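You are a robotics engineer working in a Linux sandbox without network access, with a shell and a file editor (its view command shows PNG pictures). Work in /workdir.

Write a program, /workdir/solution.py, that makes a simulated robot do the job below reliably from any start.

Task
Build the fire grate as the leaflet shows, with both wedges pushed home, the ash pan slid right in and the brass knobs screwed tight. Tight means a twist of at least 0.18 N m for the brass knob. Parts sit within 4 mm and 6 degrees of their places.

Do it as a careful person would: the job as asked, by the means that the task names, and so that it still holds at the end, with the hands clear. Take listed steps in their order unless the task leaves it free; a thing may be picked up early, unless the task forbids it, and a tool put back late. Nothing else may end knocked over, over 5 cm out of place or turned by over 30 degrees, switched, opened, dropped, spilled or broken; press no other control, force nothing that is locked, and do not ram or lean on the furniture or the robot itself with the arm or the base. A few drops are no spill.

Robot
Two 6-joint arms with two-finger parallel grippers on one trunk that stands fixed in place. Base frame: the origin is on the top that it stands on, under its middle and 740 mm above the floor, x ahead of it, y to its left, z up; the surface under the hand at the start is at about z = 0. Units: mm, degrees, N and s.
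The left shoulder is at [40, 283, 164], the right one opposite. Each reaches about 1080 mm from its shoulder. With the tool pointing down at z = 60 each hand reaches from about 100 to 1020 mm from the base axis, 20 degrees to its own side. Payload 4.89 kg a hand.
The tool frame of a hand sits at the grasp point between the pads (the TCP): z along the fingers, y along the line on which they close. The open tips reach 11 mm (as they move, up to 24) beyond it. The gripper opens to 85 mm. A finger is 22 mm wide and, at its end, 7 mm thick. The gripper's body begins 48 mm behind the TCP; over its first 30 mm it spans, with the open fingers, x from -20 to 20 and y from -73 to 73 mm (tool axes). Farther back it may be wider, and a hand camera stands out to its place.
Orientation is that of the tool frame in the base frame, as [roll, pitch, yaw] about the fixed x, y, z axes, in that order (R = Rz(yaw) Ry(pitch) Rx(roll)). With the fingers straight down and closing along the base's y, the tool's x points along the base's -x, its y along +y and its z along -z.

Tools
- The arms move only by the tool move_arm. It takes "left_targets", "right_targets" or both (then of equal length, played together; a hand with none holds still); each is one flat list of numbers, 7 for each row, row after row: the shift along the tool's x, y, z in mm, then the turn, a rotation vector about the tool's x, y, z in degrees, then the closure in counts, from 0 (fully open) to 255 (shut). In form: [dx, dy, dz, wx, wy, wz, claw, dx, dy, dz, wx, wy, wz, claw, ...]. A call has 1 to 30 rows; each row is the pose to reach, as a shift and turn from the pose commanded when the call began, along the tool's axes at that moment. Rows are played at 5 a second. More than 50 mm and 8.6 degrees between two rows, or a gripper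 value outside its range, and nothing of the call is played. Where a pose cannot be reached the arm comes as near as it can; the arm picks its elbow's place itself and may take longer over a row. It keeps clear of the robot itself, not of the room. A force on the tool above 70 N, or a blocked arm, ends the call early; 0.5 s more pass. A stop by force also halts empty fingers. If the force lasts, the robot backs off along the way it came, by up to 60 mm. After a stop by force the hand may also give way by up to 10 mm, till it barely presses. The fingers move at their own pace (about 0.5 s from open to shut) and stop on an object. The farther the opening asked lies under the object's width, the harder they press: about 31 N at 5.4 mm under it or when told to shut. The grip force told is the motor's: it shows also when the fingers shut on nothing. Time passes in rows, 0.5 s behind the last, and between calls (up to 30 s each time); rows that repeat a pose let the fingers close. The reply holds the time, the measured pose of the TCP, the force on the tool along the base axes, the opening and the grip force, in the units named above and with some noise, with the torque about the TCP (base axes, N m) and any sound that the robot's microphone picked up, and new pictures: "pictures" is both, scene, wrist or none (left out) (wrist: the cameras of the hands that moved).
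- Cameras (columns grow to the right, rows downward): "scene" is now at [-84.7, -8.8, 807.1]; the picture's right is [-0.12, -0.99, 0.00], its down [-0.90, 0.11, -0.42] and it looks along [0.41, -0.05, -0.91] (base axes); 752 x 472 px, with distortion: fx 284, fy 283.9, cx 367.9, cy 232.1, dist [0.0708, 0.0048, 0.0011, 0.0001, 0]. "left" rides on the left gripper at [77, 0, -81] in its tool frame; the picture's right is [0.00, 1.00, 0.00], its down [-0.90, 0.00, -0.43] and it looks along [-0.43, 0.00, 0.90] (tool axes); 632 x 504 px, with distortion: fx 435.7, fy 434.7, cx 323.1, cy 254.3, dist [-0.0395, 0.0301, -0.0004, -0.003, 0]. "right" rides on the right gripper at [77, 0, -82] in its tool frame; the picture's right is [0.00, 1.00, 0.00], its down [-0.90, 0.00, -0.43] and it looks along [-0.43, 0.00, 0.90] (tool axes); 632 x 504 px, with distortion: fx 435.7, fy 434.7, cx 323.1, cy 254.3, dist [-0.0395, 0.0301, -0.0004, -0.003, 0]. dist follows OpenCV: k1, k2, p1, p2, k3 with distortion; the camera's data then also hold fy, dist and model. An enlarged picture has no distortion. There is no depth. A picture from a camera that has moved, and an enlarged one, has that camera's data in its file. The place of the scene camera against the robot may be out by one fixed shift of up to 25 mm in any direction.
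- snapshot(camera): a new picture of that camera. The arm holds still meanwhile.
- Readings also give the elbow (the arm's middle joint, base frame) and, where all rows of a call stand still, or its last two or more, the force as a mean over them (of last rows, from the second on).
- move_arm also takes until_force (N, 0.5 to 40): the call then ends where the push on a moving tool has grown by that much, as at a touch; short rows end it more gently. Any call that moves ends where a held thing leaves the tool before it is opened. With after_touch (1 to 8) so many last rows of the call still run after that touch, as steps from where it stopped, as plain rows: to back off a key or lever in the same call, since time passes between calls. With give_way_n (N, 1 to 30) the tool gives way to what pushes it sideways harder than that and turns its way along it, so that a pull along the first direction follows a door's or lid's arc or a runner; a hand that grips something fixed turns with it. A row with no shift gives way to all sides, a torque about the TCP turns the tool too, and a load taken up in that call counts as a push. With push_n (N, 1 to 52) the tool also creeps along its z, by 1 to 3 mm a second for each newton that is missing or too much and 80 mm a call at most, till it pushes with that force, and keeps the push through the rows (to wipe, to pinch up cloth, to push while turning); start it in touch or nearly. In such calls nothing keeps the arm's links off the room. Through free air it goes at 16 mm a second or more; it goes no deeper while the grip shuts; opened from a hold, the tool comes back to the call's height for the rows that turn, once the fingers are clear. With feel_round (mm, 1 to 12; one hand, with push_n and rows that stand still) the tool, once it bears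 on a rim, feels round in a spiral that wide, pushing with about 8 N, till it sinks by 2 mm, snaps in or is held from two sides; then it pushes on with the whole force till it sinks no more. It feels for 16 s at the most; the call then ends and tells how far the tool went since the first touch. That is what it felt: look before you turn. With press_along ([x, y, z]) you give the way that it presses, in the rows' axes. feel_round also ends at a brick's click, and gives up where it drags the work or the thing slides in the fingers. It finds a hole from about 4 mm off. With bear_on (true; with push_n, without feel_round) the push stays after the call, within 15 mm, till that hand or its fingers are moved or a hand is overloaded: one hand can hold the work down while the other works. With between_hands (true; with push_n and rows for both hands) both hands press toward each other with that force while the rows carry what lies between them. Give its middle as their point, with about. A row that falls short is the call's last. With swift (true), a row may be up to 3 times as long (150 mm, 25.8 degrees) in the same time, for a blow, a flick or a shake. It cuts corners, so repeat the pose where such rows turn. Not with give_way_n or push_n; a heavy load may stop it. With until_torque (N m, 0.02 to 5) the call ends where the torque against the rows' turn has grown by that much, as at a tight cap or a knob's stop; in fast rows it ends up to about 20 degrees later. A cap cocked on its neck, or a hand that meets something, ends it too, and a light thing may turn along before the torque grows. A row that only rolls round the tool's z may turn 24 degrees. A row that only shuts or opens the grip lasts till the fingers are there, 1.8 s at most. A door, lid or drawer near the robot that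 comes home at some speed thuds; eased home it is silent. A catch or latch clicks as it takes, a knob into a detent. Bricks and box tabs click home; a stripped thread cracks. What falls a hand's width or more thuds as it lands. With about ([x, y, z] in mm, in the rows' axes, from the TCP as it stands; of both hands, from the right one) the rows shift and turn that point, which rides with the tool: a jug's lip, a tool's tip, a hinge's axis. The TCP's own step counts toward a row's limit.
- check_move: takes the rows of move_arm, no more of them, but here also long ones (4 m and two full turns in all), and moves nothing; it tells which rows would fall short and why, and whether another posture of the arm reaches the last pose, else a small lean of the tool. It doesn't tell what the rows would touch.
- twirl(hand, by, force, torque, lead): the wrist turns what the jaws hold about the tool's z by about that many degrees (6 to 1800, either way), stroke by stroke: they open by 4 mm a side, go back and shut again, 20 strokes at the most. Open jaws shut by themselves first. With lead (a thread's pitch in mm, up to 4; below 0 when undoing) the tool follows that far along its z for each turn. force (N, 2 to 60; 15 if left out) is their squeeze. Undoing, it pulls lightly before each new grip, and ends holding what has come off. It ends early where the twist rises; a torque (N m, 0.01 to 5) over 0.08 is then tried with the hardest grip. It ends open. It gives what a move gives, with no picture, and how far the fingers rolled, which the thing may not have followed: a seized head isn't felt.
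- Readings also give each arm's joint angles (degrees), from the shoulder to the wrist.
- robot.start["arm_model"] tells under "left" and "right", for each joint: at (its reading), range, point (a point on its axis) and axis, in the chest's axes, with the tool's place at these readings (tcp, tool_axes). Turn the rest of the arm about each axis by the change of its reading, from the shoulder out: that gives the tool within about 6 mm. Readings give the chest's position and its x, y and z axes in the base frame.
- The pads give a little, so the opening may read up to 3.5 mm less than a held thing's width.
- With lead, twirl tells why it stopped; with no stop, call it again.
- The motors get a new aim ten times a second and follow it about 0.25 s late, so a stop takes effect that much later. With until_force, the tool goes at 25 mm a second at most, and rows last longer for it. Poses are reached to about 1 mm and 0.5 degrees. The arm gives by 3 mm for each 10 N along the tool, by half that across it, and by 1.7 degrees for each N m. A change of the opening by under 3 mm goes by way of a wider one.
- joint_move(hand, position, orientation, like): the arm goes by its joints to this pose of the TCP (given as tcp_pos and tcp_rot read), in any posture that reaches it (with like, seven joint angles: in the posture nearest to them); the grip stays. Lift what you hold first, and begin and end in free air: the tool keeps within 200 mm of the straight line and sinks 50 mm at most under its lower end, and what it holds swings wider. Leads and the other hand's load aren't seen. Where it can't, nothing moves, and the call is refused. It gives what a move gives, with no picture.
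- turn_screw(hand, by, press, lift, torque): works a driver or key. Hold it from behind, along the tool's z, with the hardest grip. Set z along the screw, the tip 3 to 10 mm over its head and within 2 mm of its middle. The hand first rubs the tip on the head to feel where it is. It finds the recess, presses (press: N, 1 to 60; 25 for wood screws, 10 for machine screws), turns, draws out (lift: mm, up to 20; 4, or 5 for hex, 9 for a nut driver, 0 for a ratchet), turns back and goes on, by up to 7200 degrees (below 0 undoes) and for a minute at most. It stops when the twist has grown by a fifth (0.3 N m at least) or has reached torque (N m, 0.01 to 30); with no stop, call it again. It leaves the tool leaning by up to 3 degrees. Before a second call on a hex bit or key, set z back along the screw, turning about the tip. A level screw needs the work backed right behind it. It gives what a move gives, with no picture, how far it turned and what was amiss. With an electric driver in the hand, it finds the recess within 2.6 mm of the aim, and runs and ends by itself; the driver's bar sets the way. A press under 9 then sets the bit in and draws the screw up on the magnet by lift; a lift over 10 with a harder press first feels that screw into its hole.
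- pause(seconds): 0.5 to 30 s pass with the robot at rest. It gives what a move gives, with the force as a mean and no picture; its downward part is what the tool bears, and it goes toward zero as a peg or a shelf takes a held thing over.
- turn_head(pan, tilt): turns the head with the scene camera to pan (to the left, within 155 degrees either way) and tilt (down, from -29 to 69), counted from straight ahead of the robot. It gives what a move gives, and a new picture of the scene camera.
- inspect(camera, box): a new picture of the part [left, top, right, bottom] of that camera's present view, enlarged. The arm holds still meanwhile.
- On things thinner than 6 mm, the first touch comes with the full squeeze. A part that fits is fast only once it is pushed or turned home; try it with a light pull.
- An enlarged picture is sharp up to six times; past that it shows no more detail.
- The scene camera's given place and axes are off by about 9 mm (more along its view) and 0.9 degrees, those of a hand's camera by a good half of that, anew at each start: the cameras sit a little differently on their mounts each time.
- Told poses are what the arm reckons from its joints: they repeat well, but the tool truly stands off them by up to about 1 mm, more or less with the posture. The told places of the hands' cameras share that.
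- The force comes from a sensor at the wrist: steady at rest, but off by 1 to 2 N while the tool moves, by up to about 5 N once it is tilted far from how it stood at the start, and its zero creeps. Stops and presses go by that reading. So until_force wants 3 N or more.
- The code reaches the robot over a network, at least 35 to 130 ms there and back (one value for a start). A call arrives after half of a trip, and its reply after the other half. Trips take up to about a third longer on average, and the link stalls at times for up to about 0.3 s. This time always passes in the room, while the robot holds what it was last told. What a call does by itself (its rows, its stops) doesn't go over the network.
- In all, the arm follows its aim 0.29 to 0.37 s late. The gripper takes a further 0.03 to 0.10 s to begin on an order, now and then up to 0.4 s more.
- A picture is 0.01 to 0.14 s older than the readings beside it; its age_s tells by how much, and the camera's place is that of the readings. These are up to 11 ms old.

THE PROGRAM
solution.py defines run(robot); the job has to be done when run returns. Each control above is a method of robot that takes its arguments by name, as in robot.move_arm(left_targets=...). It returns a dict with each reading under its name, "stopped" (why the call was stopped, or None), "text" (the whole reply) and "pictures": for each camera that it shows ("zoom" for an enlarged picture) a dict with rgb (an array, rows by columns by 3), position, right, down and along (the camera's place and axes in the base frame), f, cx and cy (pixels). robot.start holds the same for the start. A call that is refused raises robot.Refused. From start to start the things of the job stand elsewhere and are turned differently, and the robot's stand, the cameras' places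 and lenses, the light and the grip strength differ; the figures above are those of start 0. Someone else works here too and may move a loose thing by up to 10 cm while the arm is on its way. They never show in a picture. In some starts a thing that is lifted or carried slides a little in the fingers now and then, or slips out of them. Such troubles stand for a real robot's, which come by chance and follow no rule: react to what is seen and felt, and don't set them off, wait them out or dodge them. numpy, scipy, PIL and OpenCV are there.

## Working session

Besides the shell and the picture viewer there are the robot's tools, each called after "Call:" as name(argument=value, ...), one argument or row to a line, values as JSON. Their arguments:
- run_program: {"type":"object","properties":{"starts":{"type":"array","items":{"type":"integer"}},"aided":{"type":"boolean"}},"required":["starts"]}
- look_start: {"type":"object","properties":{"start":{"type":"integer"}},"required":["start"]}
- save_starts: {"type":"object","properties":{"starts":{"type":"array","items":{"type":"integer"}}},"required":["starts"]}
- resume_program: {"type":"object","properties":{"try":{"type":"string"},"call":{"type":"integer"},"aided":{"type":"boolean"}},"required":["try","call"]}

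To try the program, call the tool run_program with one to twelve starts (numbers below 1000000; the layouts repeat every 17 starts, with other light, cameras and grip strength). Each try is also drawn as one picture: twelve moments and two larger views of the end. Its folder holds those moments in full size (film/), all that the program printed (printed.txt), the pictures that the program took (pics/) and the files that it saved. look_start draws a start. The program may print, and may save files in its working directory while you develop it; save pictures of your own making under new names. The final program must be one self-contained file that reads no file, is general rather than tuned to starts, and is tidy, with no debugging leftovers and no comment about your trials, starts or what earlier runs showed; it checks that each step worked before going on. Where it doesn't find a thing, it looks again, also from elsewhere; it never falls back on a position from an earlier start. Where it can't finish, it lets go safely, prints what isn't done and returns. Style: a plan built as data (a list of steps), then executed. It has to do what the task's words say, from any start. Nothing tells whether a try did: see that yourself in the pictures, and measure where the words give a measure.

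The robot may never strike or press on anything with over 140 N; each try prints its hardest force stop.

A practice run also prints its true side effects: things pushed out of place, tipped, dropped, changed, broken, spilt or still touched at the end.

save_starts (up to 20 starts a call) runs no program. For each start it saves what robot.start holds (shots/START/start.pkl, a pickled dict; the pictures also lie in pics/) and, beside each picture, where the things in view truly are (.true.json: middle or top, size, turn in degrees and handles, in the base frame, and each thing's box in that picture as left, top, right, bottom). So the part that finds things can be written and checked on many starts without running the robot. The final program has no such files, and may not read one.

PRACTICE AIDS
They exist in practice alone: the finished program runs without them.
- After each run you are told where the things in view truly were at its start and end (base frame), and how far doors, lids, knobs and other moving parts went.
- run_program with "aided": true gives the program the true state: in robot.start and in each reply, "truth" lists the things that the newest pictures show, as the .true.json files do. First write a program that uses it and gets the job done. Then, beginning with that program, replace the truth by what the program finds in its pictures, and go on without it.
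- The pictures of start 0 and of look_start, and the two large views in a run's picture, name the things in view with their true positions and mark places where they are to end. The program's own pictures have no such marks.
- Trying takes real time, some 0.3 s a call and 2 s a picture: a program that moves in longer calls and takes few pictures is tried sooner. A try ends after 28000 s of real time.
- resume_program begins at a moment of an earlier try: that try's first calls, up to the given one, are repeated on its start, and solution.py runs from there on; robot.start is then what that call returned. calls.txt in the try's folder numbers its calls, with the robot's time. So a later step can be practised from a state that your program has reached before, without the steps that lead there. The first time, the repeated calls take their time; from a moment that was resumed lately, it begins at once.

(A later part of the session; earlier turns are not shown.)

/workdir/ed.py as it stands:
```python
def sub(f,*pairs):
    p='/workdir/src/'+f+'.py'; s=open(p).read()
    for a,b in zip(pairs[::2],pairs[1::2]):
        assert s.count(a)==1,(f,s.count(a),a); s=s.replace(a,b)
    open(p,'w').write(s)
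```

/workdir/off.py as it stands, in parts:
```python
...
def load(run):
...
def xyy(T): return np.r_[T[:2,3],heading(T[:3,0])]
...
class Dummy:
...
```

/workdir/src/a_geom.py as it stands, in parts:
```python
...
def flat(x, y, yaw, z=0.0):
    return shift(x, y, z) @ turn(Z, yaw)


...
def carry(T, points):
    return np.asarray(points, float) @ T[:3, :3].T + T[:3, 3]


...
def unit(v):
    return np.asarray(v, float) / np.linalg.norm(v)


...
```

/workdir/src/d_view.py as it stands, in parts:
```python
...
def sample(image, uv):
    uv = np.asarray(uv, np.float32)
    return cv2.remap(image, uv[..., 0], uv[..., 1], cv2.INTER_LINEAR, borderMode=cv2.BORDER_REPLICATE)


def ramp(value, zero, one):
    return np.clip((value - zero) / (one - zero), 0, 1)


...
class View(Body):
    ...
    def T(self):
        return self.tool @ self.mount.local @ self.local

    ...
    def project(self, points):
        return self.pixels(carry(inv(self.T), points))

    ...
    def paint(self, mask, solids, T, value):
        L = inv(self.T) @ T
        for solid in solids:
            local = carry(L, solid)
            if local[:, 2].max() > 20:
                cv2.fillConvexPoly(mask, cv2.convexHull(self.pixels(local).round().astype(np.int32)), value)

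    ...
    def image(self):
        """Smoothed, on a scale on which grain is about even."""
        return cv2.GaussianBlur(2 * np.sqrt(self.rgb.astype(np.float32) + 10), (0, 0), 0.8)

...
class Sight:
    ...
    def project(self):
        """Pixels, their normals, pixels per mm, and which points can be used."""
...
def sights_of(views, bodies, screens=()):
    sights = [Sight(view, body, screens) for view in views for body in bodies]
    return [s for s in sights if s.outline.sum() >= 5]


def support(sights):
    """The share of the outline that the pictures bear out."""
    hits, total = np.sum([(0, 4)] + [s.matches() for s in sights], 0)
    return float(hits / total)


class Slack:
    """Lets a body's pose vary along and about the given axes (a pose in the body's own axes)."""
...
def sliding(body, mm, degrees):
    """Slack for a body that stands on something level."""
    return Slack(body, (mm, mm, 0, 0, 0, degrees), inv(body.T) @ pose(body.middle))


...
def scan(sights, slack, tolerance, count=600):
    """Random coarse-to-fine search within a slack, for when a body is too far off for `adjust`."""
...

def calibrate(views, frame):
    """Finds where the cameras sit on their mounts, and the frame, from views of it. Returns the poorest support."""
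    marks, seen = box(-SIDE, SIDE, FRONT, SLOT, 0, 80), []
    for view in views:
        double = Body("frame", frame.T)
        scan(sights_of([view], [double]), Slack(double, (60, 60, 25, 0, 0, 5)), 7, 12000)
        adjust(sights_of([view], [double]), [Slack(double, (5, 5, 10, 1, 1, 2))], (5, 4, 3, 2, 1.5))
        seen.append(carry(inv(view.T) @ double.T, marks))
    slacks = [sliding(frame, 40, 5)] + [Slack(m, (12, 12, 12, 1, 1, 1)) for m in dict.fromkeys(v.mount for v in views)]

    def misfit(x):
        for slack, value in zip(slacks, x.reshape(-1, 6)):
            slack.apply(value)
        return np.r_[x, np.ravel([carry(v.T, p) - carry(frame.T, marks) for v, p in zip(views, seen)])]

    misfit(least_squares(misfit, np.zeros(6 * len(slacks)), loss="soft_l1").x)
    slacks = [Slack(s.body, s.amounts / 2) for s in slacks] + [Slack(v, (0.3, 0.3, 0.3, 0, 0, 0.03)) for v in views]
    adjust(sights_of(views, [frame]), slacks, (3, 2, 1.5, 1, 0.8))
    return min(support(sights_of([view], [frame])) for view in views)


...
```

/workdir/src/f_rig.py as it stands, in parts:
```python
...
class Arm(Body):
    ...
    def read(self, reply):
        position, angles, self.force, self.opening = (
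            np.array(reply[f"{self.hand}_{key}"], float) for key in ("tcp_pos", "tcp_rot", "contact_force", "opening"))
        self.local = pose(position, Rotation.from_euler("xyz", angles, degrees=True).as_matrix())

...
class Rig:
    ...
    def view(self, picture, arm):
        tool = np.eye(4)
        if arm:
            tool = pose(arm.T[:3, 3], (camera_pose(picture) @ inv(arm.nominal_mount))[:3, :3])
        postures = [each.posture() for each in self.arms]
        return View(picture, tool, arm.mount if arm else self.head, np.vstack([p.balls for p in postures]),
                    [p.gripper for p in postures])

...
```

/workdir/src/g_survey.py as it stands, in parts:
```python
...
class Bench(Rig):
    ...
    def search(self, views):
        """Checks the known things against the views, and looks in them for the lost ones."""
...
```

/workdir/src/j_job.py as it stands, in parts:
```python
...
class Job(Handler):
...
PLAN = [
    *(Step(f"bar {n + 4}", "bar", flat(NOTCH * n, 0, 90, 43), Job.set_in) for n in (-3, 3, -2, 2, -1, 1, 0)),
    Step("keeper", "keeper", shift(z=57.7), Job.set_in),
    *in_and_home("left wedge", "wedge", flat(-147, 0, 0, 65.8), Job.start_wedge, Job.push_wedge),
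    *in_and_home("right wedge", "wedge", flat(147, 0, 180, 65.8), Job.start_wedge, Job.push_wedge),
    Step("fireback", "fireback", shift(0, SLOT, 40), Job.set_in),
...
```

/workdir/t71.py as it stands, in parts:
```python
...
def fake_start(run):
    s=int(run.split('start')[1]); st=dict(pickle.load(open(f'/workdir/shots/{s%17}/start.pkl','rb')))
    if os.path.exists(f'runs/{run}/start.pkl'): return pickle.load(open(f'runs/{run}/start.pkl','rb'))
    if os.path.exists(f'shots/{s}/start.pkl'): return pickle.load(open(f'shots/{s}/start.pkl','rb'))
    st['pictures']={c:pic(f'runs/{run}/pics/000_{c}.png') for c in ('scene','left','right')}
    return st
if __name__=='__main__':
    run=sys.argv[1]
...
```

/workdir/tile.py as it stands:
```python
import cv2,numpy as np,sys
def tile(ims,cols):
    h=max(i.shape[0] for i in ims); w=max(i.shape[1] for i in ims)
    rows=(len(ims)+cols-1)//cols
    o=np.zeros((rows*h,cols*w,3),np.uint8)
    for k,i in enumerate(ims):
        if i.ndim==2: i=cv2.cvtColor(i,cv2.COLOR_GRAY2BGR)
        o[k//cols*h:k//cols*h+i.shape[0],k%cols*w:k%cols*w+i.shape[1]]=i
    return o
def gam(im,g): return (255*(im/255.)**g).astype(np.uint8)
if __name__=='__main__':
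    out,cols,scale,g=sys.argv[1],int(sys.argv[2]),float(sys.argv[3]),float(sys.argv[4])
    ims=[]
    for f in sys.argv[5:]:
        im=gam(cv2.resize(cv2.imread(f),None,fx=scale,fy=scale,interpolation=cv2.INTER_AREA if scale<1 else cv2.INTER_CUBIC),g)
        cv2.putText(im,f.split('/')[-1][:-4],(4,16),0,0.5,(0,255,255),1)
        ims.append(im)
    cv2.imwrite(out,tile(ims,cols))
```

View /workdir/v/a.png

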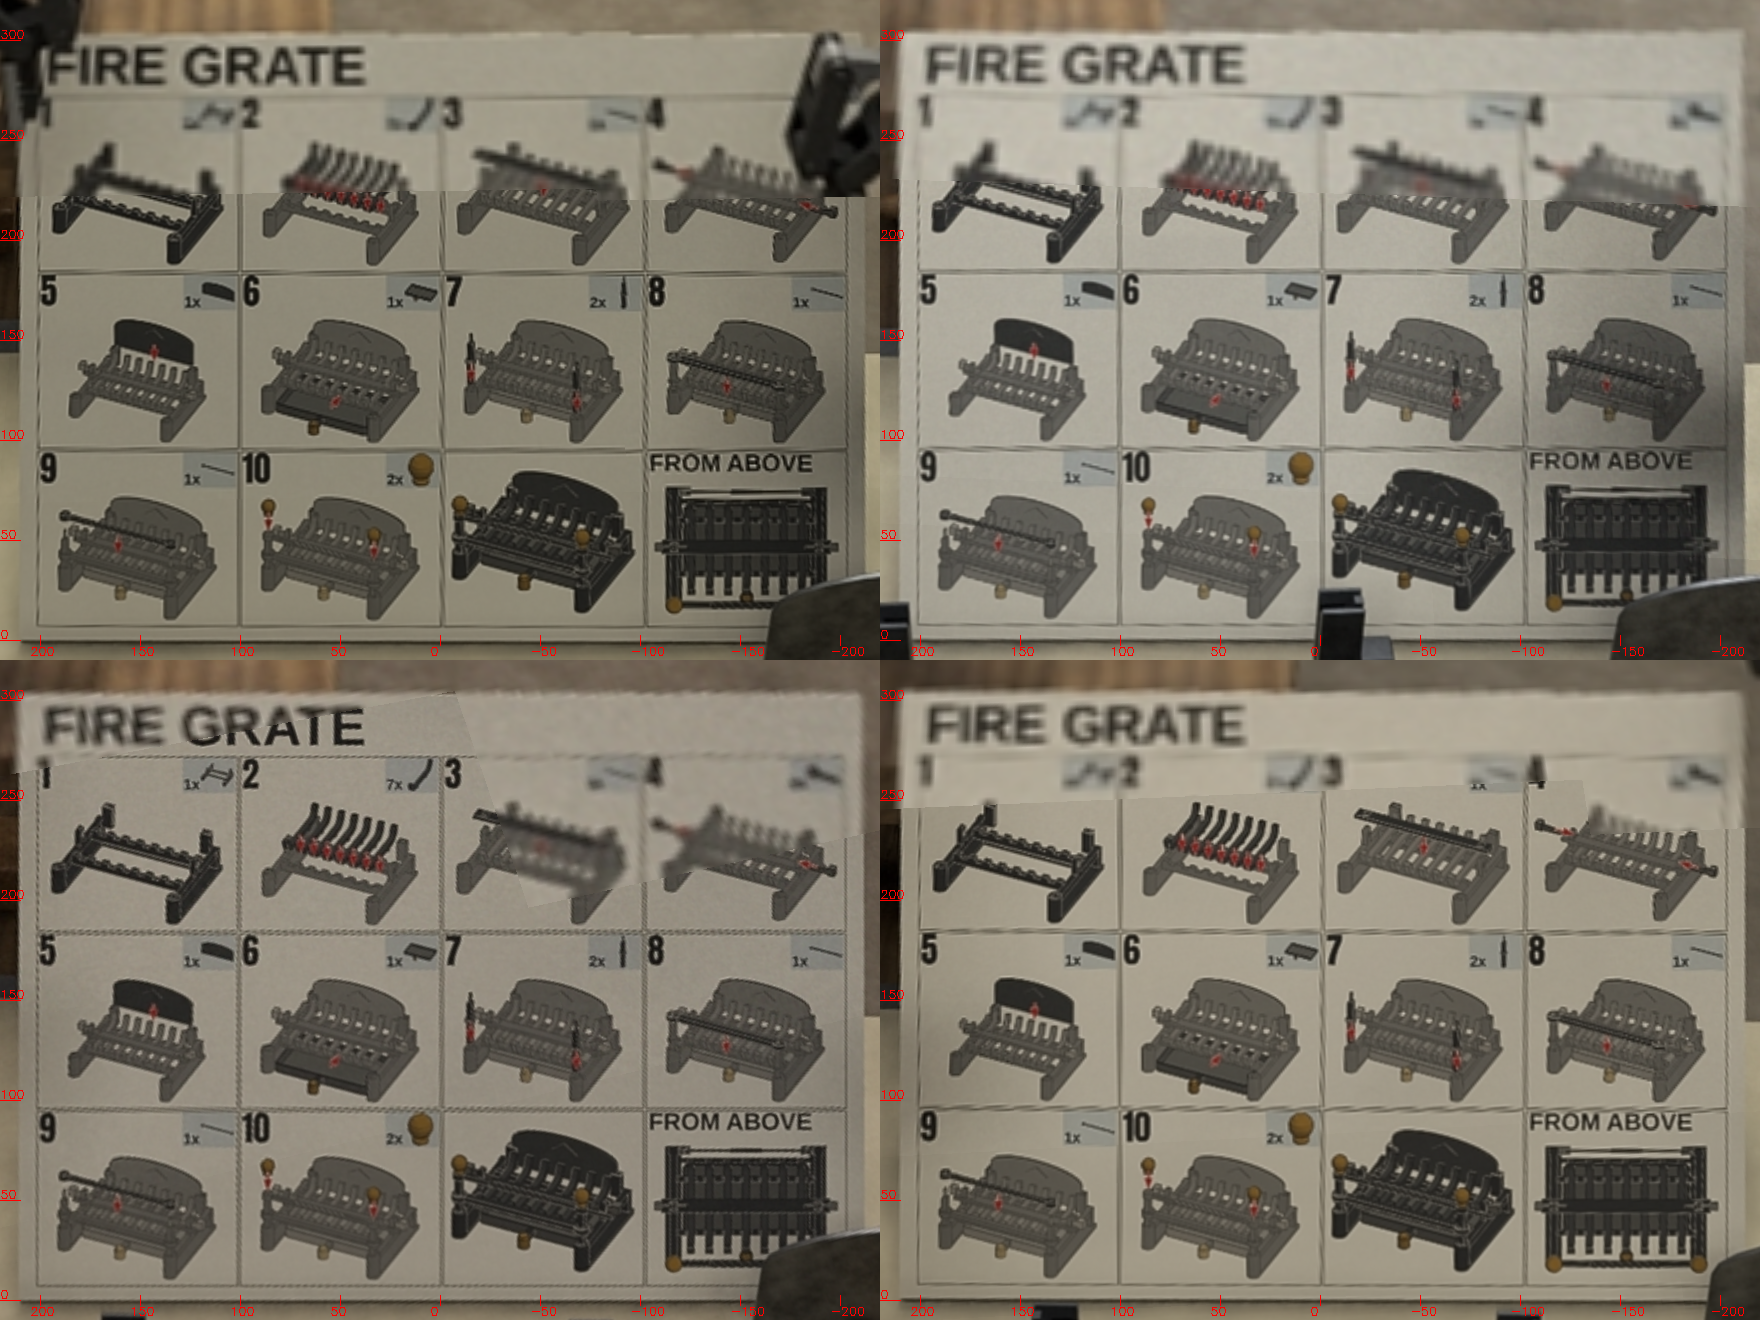

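```bash
cd /workdir; cat > t74.py <<'E'
from off import *
from t71 import fake_start
def leaflet_print():
    across, up = np.mgrid[-202:203:11, 5:300:11].reshape(2, -1)
    drawing = np.hypot((across % 101 - 50) / 40, ((up - 7) % 88 - 35) / 24)
    return np.c_[0.493 * up - 2, across, 0.87 * up], np.where(up > 272, 0.6 * (across > 40), ramp(drawing, 1.25, 0.6))
def match_print(view, leaflet, mm, degrees, avoid=None):
    points, ink = leaflet_print()
    grey = np.log(view.image.mean(2))
    rng, ink = np.random.default_rng(0), unit(ink - ink.mean())
    def likeness(x):
        c, s = np.cos(np.radians(x[:, 2:])), np.sin(np.radians(x[:, 2:]))
        px, py, pz = points.T
        P = np.dstack([x[:, :1] + c * px - s * py, x[:, 1:2] + s * px + c * py, 0 * c + pz])
        seen = sample(grey, view.project(carry(leaflet.T, P)))
        seen = seen - seen.mean(1, keepdims=True)
        r = -seen @ ink / (np.linalg.norm(seen, axis=1) + 1e-6)
        if avoid is not None: r[np.linalg.norm(x[:, :2] - avoid[:2], axis=1) < 40] = -1
        return r
    x = rng.uniform(-1, 1, (6000, 3)) * (mm, mm, degrees)
    for spread in (8, 4, 2, 0):
        sc = likeness(x); best = x[np.argsort(-sc)[:15]]
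        x = np.r_[best, np.repeat(best, 20, 0) + rng.normal(size=(300, 3)) * spread * (1, 1, 0.3)]
    return best[0], sc.max()
def one(name):
    st=pickle.load(open(f'shots/{name}/start.pkl','rb')) if name.isdigit() else fake_start(name)
    s=int(name.split('start')[-1])
    job=Job(Dummy(st),PLAN); t=time.process_time()
    x,r=match_print(job.overview,job.leaflet,200,10); t=time.process_time()-t
    x2,r2=match_print(job.overview,job.leaflet,200,10,x)
    scan(sights_of([job.overview], [job.leaflet], job.bodies), sliding(job.leaflet, 200, 8), 9, 25000)
    return '%2d %14s %s r=%.2f next %.2f  t=%.1f old off %.0f'%(s%17,name,x+(550,0,0),r,r2,t,math.dist(job.leaflet.T[:2,3],x[:2]+(550,0)))
if __name__=='__main__':
    from multiprocessing import Pool
    names={int(n):n for n in os.listdir('shots')}
    for r in sorted(os.listdir('runs')):
        if os.path.exists(f'runs/{r}/pics/000_scene.png') and r>'015': names.setdefault(int(r.split('start')[1]),r)
    with Pool(os.cpu_count()) as p: print('\n'.join(sorted(p.map(one,names.values()))))
E
nproc; OMP_NUM_THREADS=1 python3 t74.py
```

```text
2
 0              0 [582.7 -29.5  -1.2] r=0.64 next 0.37  t=0.5 old off 10
 0             85 [559.5 -59.2   0.8] r=0.52 next 0.34  t=0.7 old off 8
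 0           1003 [580.3 -82.6  -0.1] r=0.60 next 0.43  t=0.5 old off 8
 0    020_start34 [566.9 -69.1   1.4] r=0.65 next 0.42  t=0.6 old off 11
 0    021_start51 [562.5 -40.9   2.4] r=0.58 next 0.37  t=0.5 old off 9
 0    022_start68 [549.8 -48.5   2.7] r=0.55 next 0.36  t=0.5 old off 12
 1              1 [506.6 -42.3   0.7] r=0.50 next 0.34  t=0.5 old off 8
 1           1004 [520.8 -45.3   0. ] r=0.61 next 0.42  t=0.7 old off 10
 1    019_start18 [543.  -80.4   0.7] r=0.54 next 0.36  t=0.5 old off 9
 1    020_start35 [490.5 -55.    2.4] r=0.47 next 0.36  t=0.5 old off 16
 1    021_start52 [500.4 -52.2   0.7] r=0.58 next 0.38  t=0.5 old off 10
 1    022_start69 [497.9 -47.8   2.3] r=0.50 next 0.37  t=0.5 old off 13
 1    024_start86 [491.  -66.4   0.4] r=0.60 next 0.43  t=0.5 old off 8
 2              2 [554.4 -14.6   0.8] r=0.64 next 0.38  t=0.5 old off 12
 2           1005 [572.7 -18.3   0.8] r=0.66 next 0.41  t=0.5 old off 9
 2    019_start19 [572.4  -2.1   0.8] r=0.58 next 0.39  t=0.5 old off 12
 2    020_start36 [544.2 -23.6   1.2] r=0.62 next 0.39  t=0.5 old off 20
 2    022_start70 [563.2  22.   -0.3] r=0.66 next 0.39  t=0.5 old off 10
 2    024_start87 [523.1 -15.5   0.4] r=0.63 next 0.46  t=0.6 old off 16
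 3              3 [ 571.1 -124.6    2.2] r=0.54 next 0.34  t=1.0 old off 13
 3           1006 [ 552.1 -121.4    1.5] r=0.61 next 0.32  t=0.8 old off 15
 3    020_start37 [ 541.  -121.9    2.3] r=0.60 next 0.44  t=0.5 old off 17
 3    022_start71 [ 575.6 -100.4    2.4] r=0.63 next 0.42  t=0.5 old off 11
 3    024_start88 [ 548.1 -122.8    1.1] r=0.58 next 0.31  t=0.5 old off 9
 4              4 [ 587.4 -100.2    0.8] r=0.52 next 0.35  t=0.4 old off 8
 4           1007 [ 540.7 -108.3    1.6] r=0.51 next 0.34  t=0.5 old off 17
 4    019_start21 [ 580.  -110.4    0.2] r=0.53 next 0.36  t=0.5 old off 4
 4    020_start38 [ 555.3 -132.6    0.6] r=0.51 next 0.35  t=0.5 old off 5
 4    021_start55 [516.2 -97.7   1.9] r=0.44 next 0.28  t=0.6 old off 121
 4    022_start72 [ 533.8 -100.5    0.2] r=0.50 next 0.30  t=0.5 old off 116
 5              5 [516.3 -10.3   3.2] r=0.62 next 0.41  t=0.5 old off 11
 5           1008 [532.7 -40.3   1.4] r=0.65 next 0.41  t=0.5 old off 10
 5    019_start22 [525.1 -22.2   2.2] r=0.65 next 0.39  t=0.5 old off 9
 5    021_start56 [514.7 -36.7   2.2] r=0.65 next 0.49  t=0.5 old off 11
 5    022_start73 [541.3 -16.7   2.7] r=0.63 next 0.37  t=0.5 old off 12
 6              6 [516.9  71.6  -0.1] r=0.68 next 0.45  t=0.5 old off 8
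 6           1009 [533.8  62.9  -1.4] r=0.60 next 0.42  t=0.5 old off 53
 6    020_start40 [533.8  52.2   0.7] r=0.66 next 0.43  t=0.5 old off 7
 6    021_start57 [488.6  64.1   0. ] r=0.64 next 0.42  t=0.5 old off 8
 6    022_start74 [504.1  57.    0.8] r=0.67 next 0.43  t=0.6 old off 9
 7              7 [ 525.1 -127.6    1.5] r=0.53 next 0.32  t=0.5 old off 10
 7           1010 [561.4 -99.    0.8] r=0.57 next 0.35  t=0.5 old off 10
 7    020_start41 [ 534.3 -119.6    0.2] r=0.55 next 0.34  t=0.4 old off 4
 7    022_start75 [ 526.1 -115.2    1.3] r=0.56 next 0.34  t=0.5 old off 7
 8              8 [588.5  77.9  -0.2] r=0.32 next 0.31  t=0.5 old off 99
 8           1011 [557.6  75.7  -0.9] r=0.30 next 0.30  t=0.5 old off 96
 8    019_start25 [552.    0.5   1.3] r=0.44 next 0.33  t=0.5 old off 6
 8    021_start59 [569.6 -19.9   2. ] r=0.47 next 0.37  t=0.5 old off 8
 8    022_start76 [584.7 -16.5  -0.1] r=0.62 next 0.44  t=0.5 old off 14
 8    022_start93 [572.2 -32.3   2.2] r=0.39 next 0.32  t=0.5 old off 8
 9              9 [576.9  43.7   1.2] r=0.63 next 0.39  t=0.7 old off 12
 9             77 [543.7  20.9   3.3] r=0.43 next 0.38  t=0.5 old off 123
 9           1012 [564.3  15.8   0.8] r=0.57 next 0.39  t=0.5 old off 5
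 9    020_start43 [567.5  20.2   2.5] r=0.65 next 0.40  t=0.5 old off 19
10             10 [576.  -14.5   3. ] r=0.56 next 0.37  t=0.4 old off 8
10           1013 [588.1 -20.7   5.6] r=0.58 next 0.39  t=0.4 old off 16
10    019_start27 [564.   -8.    3.8] r=0.64 next 0.44  t=0.7 old off 10
10    021_start61 [543.9 -23.    2.6] r=0.64 next 0.43  t=0.5 old off 12
10    024_start78 [579.1 -57.1   3.5] r=0.60 next 0.37  t=0.5 old off 9
11             11 [ 545.  -119.3    1.1] r=0.41 next 0.31  t=0.4 old off 5
11           1014 [ 546.2 -106.3    1.5] r=0.59 next 0.42  t=0.5 old off 9
11    020_start45 [ 562.5 -126.4    1. ] r=0.62 next 0.35  t=0.5 old off 9
11    024_start79 [539.4 -96.    1.5] r=0.58 next 0.45  t=0.5 old off 9
12             12 [540.  -24.7   5.1] r=0.49 next 0.32  t=0.6 old off 4
12           1015 [561.8  -1.4   3.4] r=0.66 next 0.40  t=0.5 old off 9
12    019_start29 [573.1 -30.5   3.6] r=0.64 next 0.40  t=0.5 old off 9
12    021_start63 [558.7  -6.5   1.9] r=0.65 next 0.37  t=0.5 old off 8
12    024_start80 [548.5 -14.1   4. ] r=0.62 next 0.35  t=0.5 old off 12
13             13 [542.9   2.4   2.1] r=0.52 next 0.36  t=0.5 old off 15
13           1016 [547.5 -35.3   0.8] r=0.34 next 0.34  t=0.5 old off 8
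13    020_start47 [605.2 -13.9   0.4] r=0.48 next 0.34  t=0.5 old off 8
13    021_start64 [549.  -24.4   0.1] r=0.41 next 0.32  t=0.5 old off 4
13    024_start81 [552.4 -32.1   0.8] r=0.44 next 0.33  t=0.6 old off 13
14             14 [566.8 -19.3  -1.1] r=0.60 next 0.39  t=0.5 old off 11
14             82 [517.4  17.2  -1.5] r=0.43 next 0.32  t=0.4 old off 65
14           1000 [574.7  -1.4  -0.7] r=0.56 next 0.37  t=0.5 old off 13
14    020_start48 [568.4  -9.4  -2. ] r=0.62 next 0.38  t=0.6 old off 10
15             15 [570.2 -20.2   0.6] r=0.53 next 0.35  t=0.5 old off 9
15           1001 [576.4  10.2  -0.3] r=0.49 next 0.34  t=0.4 old off 18
15    021_start66 [343.8 188.4  -4.7] r=0.34 next 0.34  t=0.6 old off 298
15    024_start83 [568.6 -21.6  -0.7] r=0.50 next 0.35  t=0.5 old off 15
16             16 [546.9  -7.   -0.3] r=0.65 next 0.40  t=0.5 old off 7
16           1002 [544.9 -14.8   0. ] r=0.33 next 0.31  t=1.0 old off 15
16    020_start50 [578.9 -11.    2.1] r=0.59 next 0.36  t=0.6 old off 10
16    024_start84 [587.2  23.2  -0.4] r=0.41 next 0.33  t=0.7 old off 9
```

```bash
cd /workdir; python3 - <<'E'
s=open('t74.py').read()
s=s.replace("""    grey = np.log(view.image.mean(2))
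""","""    clear = view.clear.copy()
    for hand in view.grippers:
        view.paint(clear, hand.shape.solids, hand.T, 0)
    scale = view.focal[0] / math.dist(view.T[:3, 3], leaflet.middle)
    fine, coarse = (cv2.GaussianBlur(np.dstack([np.log(view.image.mean(2)) * clear, clear]), (0, 0), mm_ * scale) for mm_ in (4, 25))
    grey = clear * np.clip(fine[..., 0] / (fine[..., 1] + 1e-6) - coarse[..., 0] / (coarse[..., 1] + 1e-6), -CL, CL)
""").replace("def leaflet_print","CL=float(sys.argv[1])\ndef leaflet_print").replace("    scan(sights_of","    #scan(sights_of")
s=s.replace("""print('\\n'.join(sorted(p.map(one,names.values()))))""","""R=p.map(one,names.values())
    import re
    k=lambda l:float(re.search('r=(\\S+)',l)[1])-float(re.search('next (\\S+)',l)[1])
    R.sort(key=k); print('\\n'.join(R[:8])); print(np.median([k(l) for l in R]), max(float(re.search('next (\\S+)',l)[1]) for l in R), min(float(re.search('r=(\\S+)',l)[1]) for l in R))""")
open('t74.py','w').write(s)
E
OMP_NUM_THREADS=1 python3 t74.py 0.05 2>&1 | grep -v Warn;  OMP_NUM_THREADS=1 python3 t74.py 0.15 2>&1 | grep -v Warn
```

```text
  k=lambda l:float(re.search('r=(\S+)',l)[1])-float(re.search('next (\S+)',l)[1])
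  k=lambda l:float(re.search('r=(\S+)',l)[1])-float(re.search('next (\S+)',l)[1])
  R.sort(key=k); print('\n'.join(R[:8])); print(np.median([k(l) for l in R]), max(float(re.search('next (\S+)',l)[1]) for l in R), min(float(re.search('r=(\S+)',l)[1]) for l in R))
  R.sort(key=k); print('\n'.join(R[:8])); print(np.median([k(l) for l in R]), max(float(re.search('next (\S+)',l)[1]) for l in R), min(float(re.search('r=(\S+)',l)[1]) for l in R))
13           1016 [548.2 -36.4   0.6] r=0.63 next 0.54  t=0.5 old off 36
14             82 [515.7  16.   -0.7] r=0.61 next 0.52  t=0.6 old off 38
15    024_start83 [568.8 -20.   -1.4] r=0.65 next 0.56  t=0.5 old off 27
13             13 [543.    0.4   1.9] r=0.66 next 0.57  t=0.5 old off 7
13    024_start81 [552.7 -33.    0.6] r=0.66 next 0.57  t=0.5 old off 33
16           1002 [543.8 -13.2   0.4] r=0.65 next 0.54  t=1.0 old off 15
15           1001 [575.2   8.5  -0.6] r=0.64 next 0.53  t=0.5 old off 27
16    024_start84 [586.2  22.7  -0.7] r=0.65 next 0.54  t=0.5 old off 43
0.16999999999999993 0.57 0.6
  k=lambda l:float(re.search('r=(\S+)',l)[1])-float(re.search('next (\S+)',l)[1])
  k=lambda l:float(re.search('r=(\S+)',l)[1])-float(re.search('next (\S+)',l)[1])
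  R.sort(key=k); print('\n'.join(R[:8])); print(np.median([k(l) for l in R]), max(float(re.search('next (\S+)',l)[1]) for l in R), min(float(re.search('r=(\S+)',l)[1]) for l in R))
  R.sort(key=k); print('\n'.join(R[:8])); print(np.median([k(l) for l in R]), max(float(re.search('next (\S+)',l)[1]) for l in R), min(float(re.search('r=(\S+)',l)[1]) for l in R))
14             82 [516.2  16.7  -1.3] r=0.59 next 0.50  t=0.5 old off 38
13           1016 [548.2 -36.4   0.6] r=0.62 next 0.52  t=0.5 old off 36
16    024_start84 [587.   22.4  -0.2] r=0.64 next 0.54  t=0.5 old off 43
13             13 [543.4  -1.4   1.8] r=0.66 next 0.55  t=0.4 old off 7
 4    021_start55 [517.1 -98.7   1.6] r=0.59 next 0.48  t=0.5 old off 104
15    024_start83 [567.5 -21.   -1.5] r=0.64 next 0.53  t=0.5 old off 27
16           1002 [544.4 -13.1  -0.5] r=0.64 next 0.52  t=0.7 old off 14
 1              1 [506.2 -39.1   0.2] r=0.65 next 0.53  t=0.5 old off 59
0.15999999999999992 0.57 0.59
```

```bash
cd /workdir; cat ed.py; cat > t.py <<'E'
from ed import sub
sub('d_view','''def calibrate(views, frame):''','''def match_print(view, leaflet, mm, degrees):
    """Where, within a slide and a turn, the view looks most like the leaflet's print, and how alike, up to 1."""
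    across, up = np.mgrid[-202:203:11, 5:300:11].reshape(2, -1)
    drawings = ramp(np.hypot((across % 101 - 50) / 40, ((up - 7) % 88 - 35) / 24), 1.25, 0.6)
    ink = np.where(up > 272, 0.6 * (across > 40), drawings)
    points, clear = np.c_[0.493 * up - 2, across, 0.87 * up], view.clear.copy()
    for hand in view.grippers:
        view.paint(clear, hand.shape.solids, hand.T, 0)
    scale = view.focal[0] / math.dist(view.T[:3, 3], leaflet.middle)
    layers = np.dstack([np.log(view.image.mean(2)) * clear, clear + np.float32(1e-6)])
    fine, coarse = (np.divide(*cv2.split(cv2.GaussianBlur(layers, (0, 0), blur * scale))) for blur in (4, 25))
    darkness, rng = clear * np.clip(coarse - fine, -0.08, 0.08), np.random.default_rng(0)
    x = rng.uniform(-1, 1, (12000, 3)) * (mm, mm, degrees)
    for spread in (8, 4, 2, 0):
        places = points @ Rotation.from_rotvec(-x * Z, degrees=True).as_matrix() + (x * (1, 1, 0))[:, None]
        seen = sample(darkness, view.project(carry(leaflet.T, places)))
        likeness = seen @ (ink - ink.mean()) / (len(ink) * ink.std() * seen.std(1) + 1e-6)
        best = x[np.argsort(-likeness)[:15]]
        x = np.r_[best, np.repeat(best, 20, 0) + rng.normal(size=(300, 3)) * spread * (1, 1, 0.3)]
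    return leaflet.T @ flat(*best[0]), likeness.max()


def calibrate(views, frame):''')
E
python3 t.py; cat > t75.py <<'E'
from off import *
from t71 import fake_start
TY={0:-10,1:-10,2:40,3:-60,4:-60,5:40,6:90,7:-60,8:40,9:40,10:40,11:-60,12:40,13:40,14:40,15:40,16:40}
LF={0:(554,-54),1:(504,-54),2:(554,-5),3:(556,-125),4:(556,-117),5:(509,-22),6:(504,56),7:(554,-105),8:(559,-22),9:(554,28),10:(554,-24),11:(554,-105),12:(547,-8),13:(564,-12),14:(556,-11),15:(557,-22),16:(555,-3)}
def one(name):
    st=pickle.load(open(f'shots/{name}/start.pkl','rb')) if name.isdigit() else fake_start(name)
    s=int(name.split('start')[-1])
    job=Job(Dummy(st),PLAN); t=time.process_time()
    job.leaflet.local,r=match_print(job.overview,job.leaflet,200,30); t=time.process_time()-t
    job.bodies.append(job.leaflet); body=job.table
    scan(sights_of([job.overview], [body], job.bodies), sliding(body, 200, 8), 9, 25000)
    e=xyy(job.leaflet.T)-(*LF[s%17],0); a=xyy(body.T); s1=support(sights_of([job.overview], [body], job.bodies))
    scan(sights_of([job.overview], [body], job.bodies), Slack(body, (30,30,40,1.5,1.5,2)), 7, 5000)
    return '%2d %14s leaflet err %s r=%.2f t=%.1f table %s %.2f free %s %.2f'%(s%17,name,e.round(),r,t,(a-(0,TY[s%17],0)).round(),s1,(xyy(body.T)-(0,TY[s%17],0)).round(),support(sights_of([job.overview], [body], job.bodies)))
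if __name__=='__main__':
    from multiprocessing import Pool
    names={int(n):n for n in os.listdir('shots')}
    for r in sorted(os.listdir('runs')):
        if os.path.exists(f'runs/{r}/pics/000_scene.png') and r>'015': names.setdefault(int(r.split('start')[1]),r)
    with Pool(os.cpu_count()) as p: print('\n'.join(sorted(p.map(one,names.values()))))
E
OMP_NUM_THREADS=1 python3 t75.py | tr -s ' '
```

```text
def sub(f,*pairs):
    p='/workdir/src/'+f+'.py'; s=open(p).read()
    for a,b in zip(pairs[::2],pairs[1::2]):
        assert s.count(a)==1,(f,s.count(a),a); s=s.replace(a,b)
    open(p,'w').write(s)
 0 0 leaflet err [27. 22. -1.] r=0.70 t=1.1 table [342. 34. -1.] 0.58 free [341. 39. -1.] 0.79
 0 85 leaflet err [ 4. -5. 1.] r=0.70 t=0.8 table [340. -9. 0.] 0.72 free [339. -17. 0.] 0.86
 0 1003 leaflet err [ 25. -31. 0.] r=0.71 t=1.0 table [347. -23. -0.] 0.61 free [346. -37. -1.] 0.84
 0 020_start34 leaflet err [ 13. -13. 1.] r=0.69 t=1.0 table [347. -2. 0.] 0.61 free [348. 4. 0.] 0.78
 0 021_start51 leaflet err [8. 9. 1.] r=0.69 t=0.8 table [330. 10. 1.] 0.68 free [330. 24. 1.] 0.84
 0 022_start68 leaflet err [-5. 8. 2.] r=0.68 t=0.9 table [328. 14. 1.] 0.58 free [328. 21. 1.] 0.80
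 1 1 leaflet err [ 3. 15. 0.] r=0.66 t=1.1 table [282. 25. 0.] 0.64 free [284. 34. 0.] 0.79
 1 1004 leaflet err [16. 10. 0.] r=0.70 t=0.8 table [280. 14. -0.] 0.50 free [282. 22. -0.] 0.73
 1 019_start18 leaflet err [ 38. -26. 1.] r=0.70 t=0.8 table [308. -27. -1.] 0.59 free [309. -34. -1.] 0.80
 1 020_start35 leaflet err [-14. -4. 2.] r=0.66 t=0.8 table [277. 15. 0.] 0.77 free [278. 14. 0.] 0.82
 1 021_start52 leaflet err [-3. 4. 0.] r=0.70 t=1.0 table [270. 10. 0.] 0.61 free [273. -9. 0.] 0.87
 1 022_start69 leaflet err [-6. 8. 2.] r=0.66 t=1.0 table [283. 20. -0.] 0.70 free [284. 25. -0.] 0.87
 1 024_start86 leaflet err [-13. -9. -0.] r=0.68 t=1.0 table [273. -11. -1.] 0.53 free [274. -17. -1.] 0.80
 2 2 leaflet err [-0. -8. 1.] r=0.71 t=1.0 table [329. -15. 0.] 0.56 free [328. -16. 0.] 0.81
 2 1005 leaflet err [ 18. -14. 0.] r=0.67 t=1.1 table [336. -7. 0.] 0.61 free [335. -29. 0.] 0.88
 2 019_start19 leaflet err [18. 2. 1.] r=0.67 t=1.0 table [347. -1. 0.] 0.58 free [347. -8. 0.] 0.88
 2 020_start36 leaflet err [-10. -18. 0.] r=0.67 t=1.0 table [334. -45. -1.] 0.59 free [336. -25. -1.] 0.86
 2 022_start70 leaflet err [ 8. 29. -1.] r=0.69 t=0.9 table [333. 37. 0.] 0.66 free [333. 9. 0.] 0.85
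 2 024_start87 leaflet err [-32. -12. 1.] r=0.66 t=0.8 table [310. -18. -1.] 0.81 free [310. -21. -1.] 0.85
 3 3 leaflet err [16. 3. 2.] r=0.67 t=1.6 table [346. 10. -0.] 0.64 free [345. -5. -0.] 0.80
 3 1006 leaflet err [-6. 7. 1.] r=0.71 t=0.8 table [328. 22. -1.] 0.63 free [328. 25. -1.] 0.86
 3 020_start37 leaflet err [-16. 6. 2.] r=0.68 t=0.8 table [325. -3. 0.] 0.72 free [326. -11. 0.] 0.82
 3 022_start71 leaflet err [19. 25. 1.] r=0.70 t=0.9 table [323. 43. 0.] 0.54 free [323. 43. 0.] 0.79
 3 024_start88 leaflet err [-9. 3. 1.] r=0.69 t=1.0 table [321. 19. -0.] 0.52 free [320. -5. -0.] 0.81
 4 4 leaflet err [33. 18. 0.] r=0.67 t=0.8 table [352. 29. 1.] 0.66 free [352. 7. 1.] 0.81
 4 1007 leaflet err [-15. 8. 1.] r=0.64 t=0.8 table [331. -11. 1.] 0.59 free [331. -2. 1.] 0.80
 4 019_start21 leaflet err [24. 6. -0.] r=0.64 t=0.8 table [358. 27. 0.] 0.59 free [358. 23. 0.] 0.81
 4 020_start38 leaflet err [ -1. -14. 0.] r=0.65 t=1.0 table [336. -2. -0.] 0.81 free [336. -1. -0.] 0.90
 4 021_start55 leaflet err [-39. 17. 2.] r=0.60 t=0.8 table [315. -8. 1.] 0.51 free [314. -2. 1.] 0.82
 4 022_start72 leaflet err [-23. 17. -0.] r=0.65 t=0.8 table [322. 6. 0.] 0.78 free [322. 2. 0.] 0.78
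 5 5 leaflet err [ 9. 13. 2.] r=0.71 t=0.8 table [284. 21. 1.] 0.60 free [285. 28. 1.] 0.84
 5 1008 leaflet err [ 23. -19. 2.] r=0.70 t=0.9 table [307. -23. -0.] 0.49 free [307. -1. -0.] 0.78
 5 019_start22 leaflet err [16. -0. 2.] r=0.70 t=0.9 table [291. 7. -0.] 0.59 free [292. 5. -0.] 0.73
 5 021_start56 leaflet err [ 6. -15. 3.] r=0.71 t=1.1 table [286. -24. 0.] 0.51 free [287. -14. 0.] 0.81
 5 022_start73 leaflet err [32. 9. 2.] r=0.72 t=1.0 table [305. 11. 1.] 0.59 free [306. -8. 1.] 0.76
 6 6 leaflet err [12. 15. -0.] r=0.71 t=0.8 table [284. 20. -0.] 0.65 free [285. -1. -0.] 0.85
 6 1009 leaflet err [31. 6. -1.] r=0.66 t=0.8 table [277. 26. -1.] 0.51 free [278. -0. -1.] 0.82
 6 020_start40 leaflet err [28. -3. 0.] r=0.68 t=0.8 table [287. 5. -0.] 0.57 free [288. -6. -0.] 0.83
 6 021_start57 leaflet err [-16. 3. 1.] r=0.68 t=0.9 table [254. 7. 0.] 0.60 free [256. 4. 0.] 0.81
 6 022_start74 leaflet err [-0. 2. 0.] r=0.71 t=0.9 table [269. 6. 0.] 0.60 free [272. -13. 0.] 0.85
 7 7 leaflet err [-29. -26. 1.] r=0.67 t=0.8 table [310. -20. -0.] 0.80 free [310. -23. -1.] 0.85
 7 1010 leaflet err [7. 5. 1.] r=0.65 t=0.8 table [318. 15. 0.] 0.59 free [318. 17. 0.] 0.84
 7 020_start41 leaflet err [-20. -18. 1.] r=0.69 t=1.1 table [310. -12. -0.] 0.57 free [310. -25. -0.] 0.75
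 7 022_start75 leaflet err [-28. -9. 1.] r=0.66 t=1.0 table [296. -13. -1.] 0.66 free [297. -20. -1.] 0.81
 8 8 leaflet err [27. -1. 2.] r=0.67 t=0.9 table [348. -1. -0.] 0.79 free [348. -10. -0.] 0.82
 8 1011 leaflet err [-4. -2. 1.] r=0.67 t=1.0 table [316. 2. 0.] 0.56 free [316. -17. 0.] 0.77
 8 019_start25 leaflet err [-7. 23. 1.] r=0.66 t=0.8 table [327. 41. 0.] 0.67 free [326. 42. -0.] 0.78
 8 021_start59 leaflet err [11. 5. 2.] r=0.69 t=1.1 table [334. 4. -0.] 0.67 free [333. -11. -0.] 0.80
 8 022_start76 leaflet err [27. 5. 0.] r=0.69 t=0.8 table [326. 32. -1.] 0.55 free [326. 24. -1.] 0.80
 8 022_start93 leaflet err [ 13. -10. 2.] r=0.69 t=0.9 table [350. 2. -1.] 0.73 free [349. 2. -1.] 0.82
 9 9 leaflet err [21. 12. 1.] r=0.72 t=0.8 table [351. 15. -1.] 0.50 free [350. 3. -1.] 0.86
 9 77 leaflet err [-12. -8. 2.] r=0.66 t=0.9 table [334. 11. 0.] 0.51 free [335. -16. 0.] 0.76
 9 1012 leaflet err [ 11. -15. 2.] r=0.69 t=1.0 table [331. -14. 0.] 0.63 free [330. -30. 1.] 0.83
 9 020_start43 leaflet err [14. -8. 2.] r=0.71 t=0.9 table [361. -24. 1.] 0.78 free [361. -19. 1.] 0.85
10 10 leaflet err [21. 8. 3.] r=0.70 t=0.8 table [336. 5. -0.] 0.58 free [335. -3. 0.] 0.80
10 1013 leaflet err [32. 1. 3.] r=0.65 t=1.1 table [354. 1. 0.] 0.70 free [353. -12. 0.] 0.85
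10 019_start27 leaflet err [10. 16. 3.] r=0.72 t=1.1 table [337. 19. 1.] 0.64 free [337. -3. 0.] 0.84
10 021_start61 leaflet err [-11. 2. 2.] r=0.69 t=1.0 table [325. -2. -0.] 0.67 free [324. -6. -0.] 0.79
10 024_start78 leaflet err [ 24. -35. 3.] r=0.69 t=0.9 table [337. -46. 0.] 0.56 free [336. -21. 0.] 0.73
11 11 leaflet err [-10. -18. 2.] r=0.66 t=0.8 table [308. -11. -0.] 0.54 free [309. -25. 0.] 0.80
11 1014 leaflet err [-8. -2. 2.] r=0.71 t=1.1 table [320. 1. 0.] 0.61 free [320. 13. 0.] 0.78
11 020_start45 leaflet err [ 9. -22. 1.] r=0.70 t=0.9 table [326. -21. -1.] 0.56 free [325. -30. -1.] 0.89
11 024_start79 leaflet err [-15. 11. 1.] r=0.67 t=0.8 table [313. 12. 0.] 0.45 free [313. -1. 0.] 0.80
12 12 leaflet err [ -7. -18. 4.] r=0.68 t=1.0 table [328. -17. 1.] 0.71 free [329. -32. 0.] 0.77
12 1015 leaflet err [14. 7. 3.] r=0.71 t=1.0 table [334. 5. -0.] 0.63 free [333. 22. -0.] 0.83
12 019_start29 leaflet err [ 25. -22. 3.] r=0.71 t=0.9 table [333. -32. -0.] 0.53 free [332. -35. -0.] 0.83
12 021_start63 leaflet err [11. 1. 2.] r=0.72 t=0.9 table [328. 6. 0.] 0.60 free [328. 17. 0.] 0.81
12 024_start80 leaflet err [ 3. -3. 3.] r=0.70 t=0.9 table [340. 5. 1.] 0.79 free [341. 7. 0.] 0.80
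13 13 leaflet err [-20. 12. 2.] r=0.66 t=0.9 table [320. -3. 1.] 0.78 free [321. -1. 0.] 0.80
13 1016 leaflet err [-17. -26. 1.] r=0.63 t=0.9 table [324. -31. -1.] 0.88 free [324. -34. -1.] 0.87
13 020_start47 leaflet err [42. -4. 1.] r=0.69 t=0.9 table [355. 1. 0.] 0.58 free [353. -17. 0.] 0.80
13 021_start64 leaflet err [-14. -13. 1.] r=0.66 t=0.9 table [327. -23. -0.] 0.83 free [326. -24. -0.] 0.82
13 024_start81 leaflet err [-11. -21. 1.] r=0.66 t=0.9 table [324. -6. -1.] 0.74 free [325. -4. -0.] 0.82
14 14 leaflet err [10. -8. -2.] r=0.68 t=0.9 table [339. 3. -1.] 0.55 free [338. -19. -1.] 0.83
14 82 leaflet err [-40. 27. -1.] r=0.61 t=0.8 table [309. 49. 1.] 0.52 free [310. 34. 1.] 0.78
14 1000 leaflet err [18. 12. -1.] r=0.69 t=0.8 table [347. 21. 0.] 0.60 free [346. -1. 0.] 0.82
14 020_start48 leaflet err [12. 2. -2.] r=0.72 t=0.9 table [337. 17. -0.] 0.65 free [335. 23. -0.] 0.77
15 15 leaflet err [13. 1. 1.] r=0.68 t=0.9 table [331. -0. -0.] 0.72 free [331. -10. -0.] 0.77
15 1001 leaflet err [19. 30. -0.] r=0.64 t=0.8 table [326. 24. 0.] 0.54 free [325. 42. 0.] 0.80
15 021_start66 leaflet err [-9. -7. 1.] r=0.66 t=0.9 table [327. 5. 0.] 0.60 free [327. 7. 0.] 0.83
15 024_start83 leaflet err [12. 1. -1.] r=0.65 t=1.0 table [347. 26. -1.] 0.67 free [346. 26. -1.] 0.81
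16 16 leaflet err [-9. -6. 1.] r=0.71 t=0.9 table [306. -6. 0.] 0.55 free [306. -13. 0.] 0.78
16 1002 leaflet err [-10. -10. -0.] r=0.64 t=1.6 table [330. -15. 0.] 0.68 free [331. 6. 0.] 0.82
16 020_start50 leaflet err [ 24. -11. 2.] r=0.70 t=1.0 table [345. -20. 0.] 0.64 free [344. 3. 0.] 0.84
16 024_start84 leaflet err [32. 26. -0.] r=0.65 t=0.9 table [339. 17. 1.] 0.58 free [338. 33. 1.] 0.79
```

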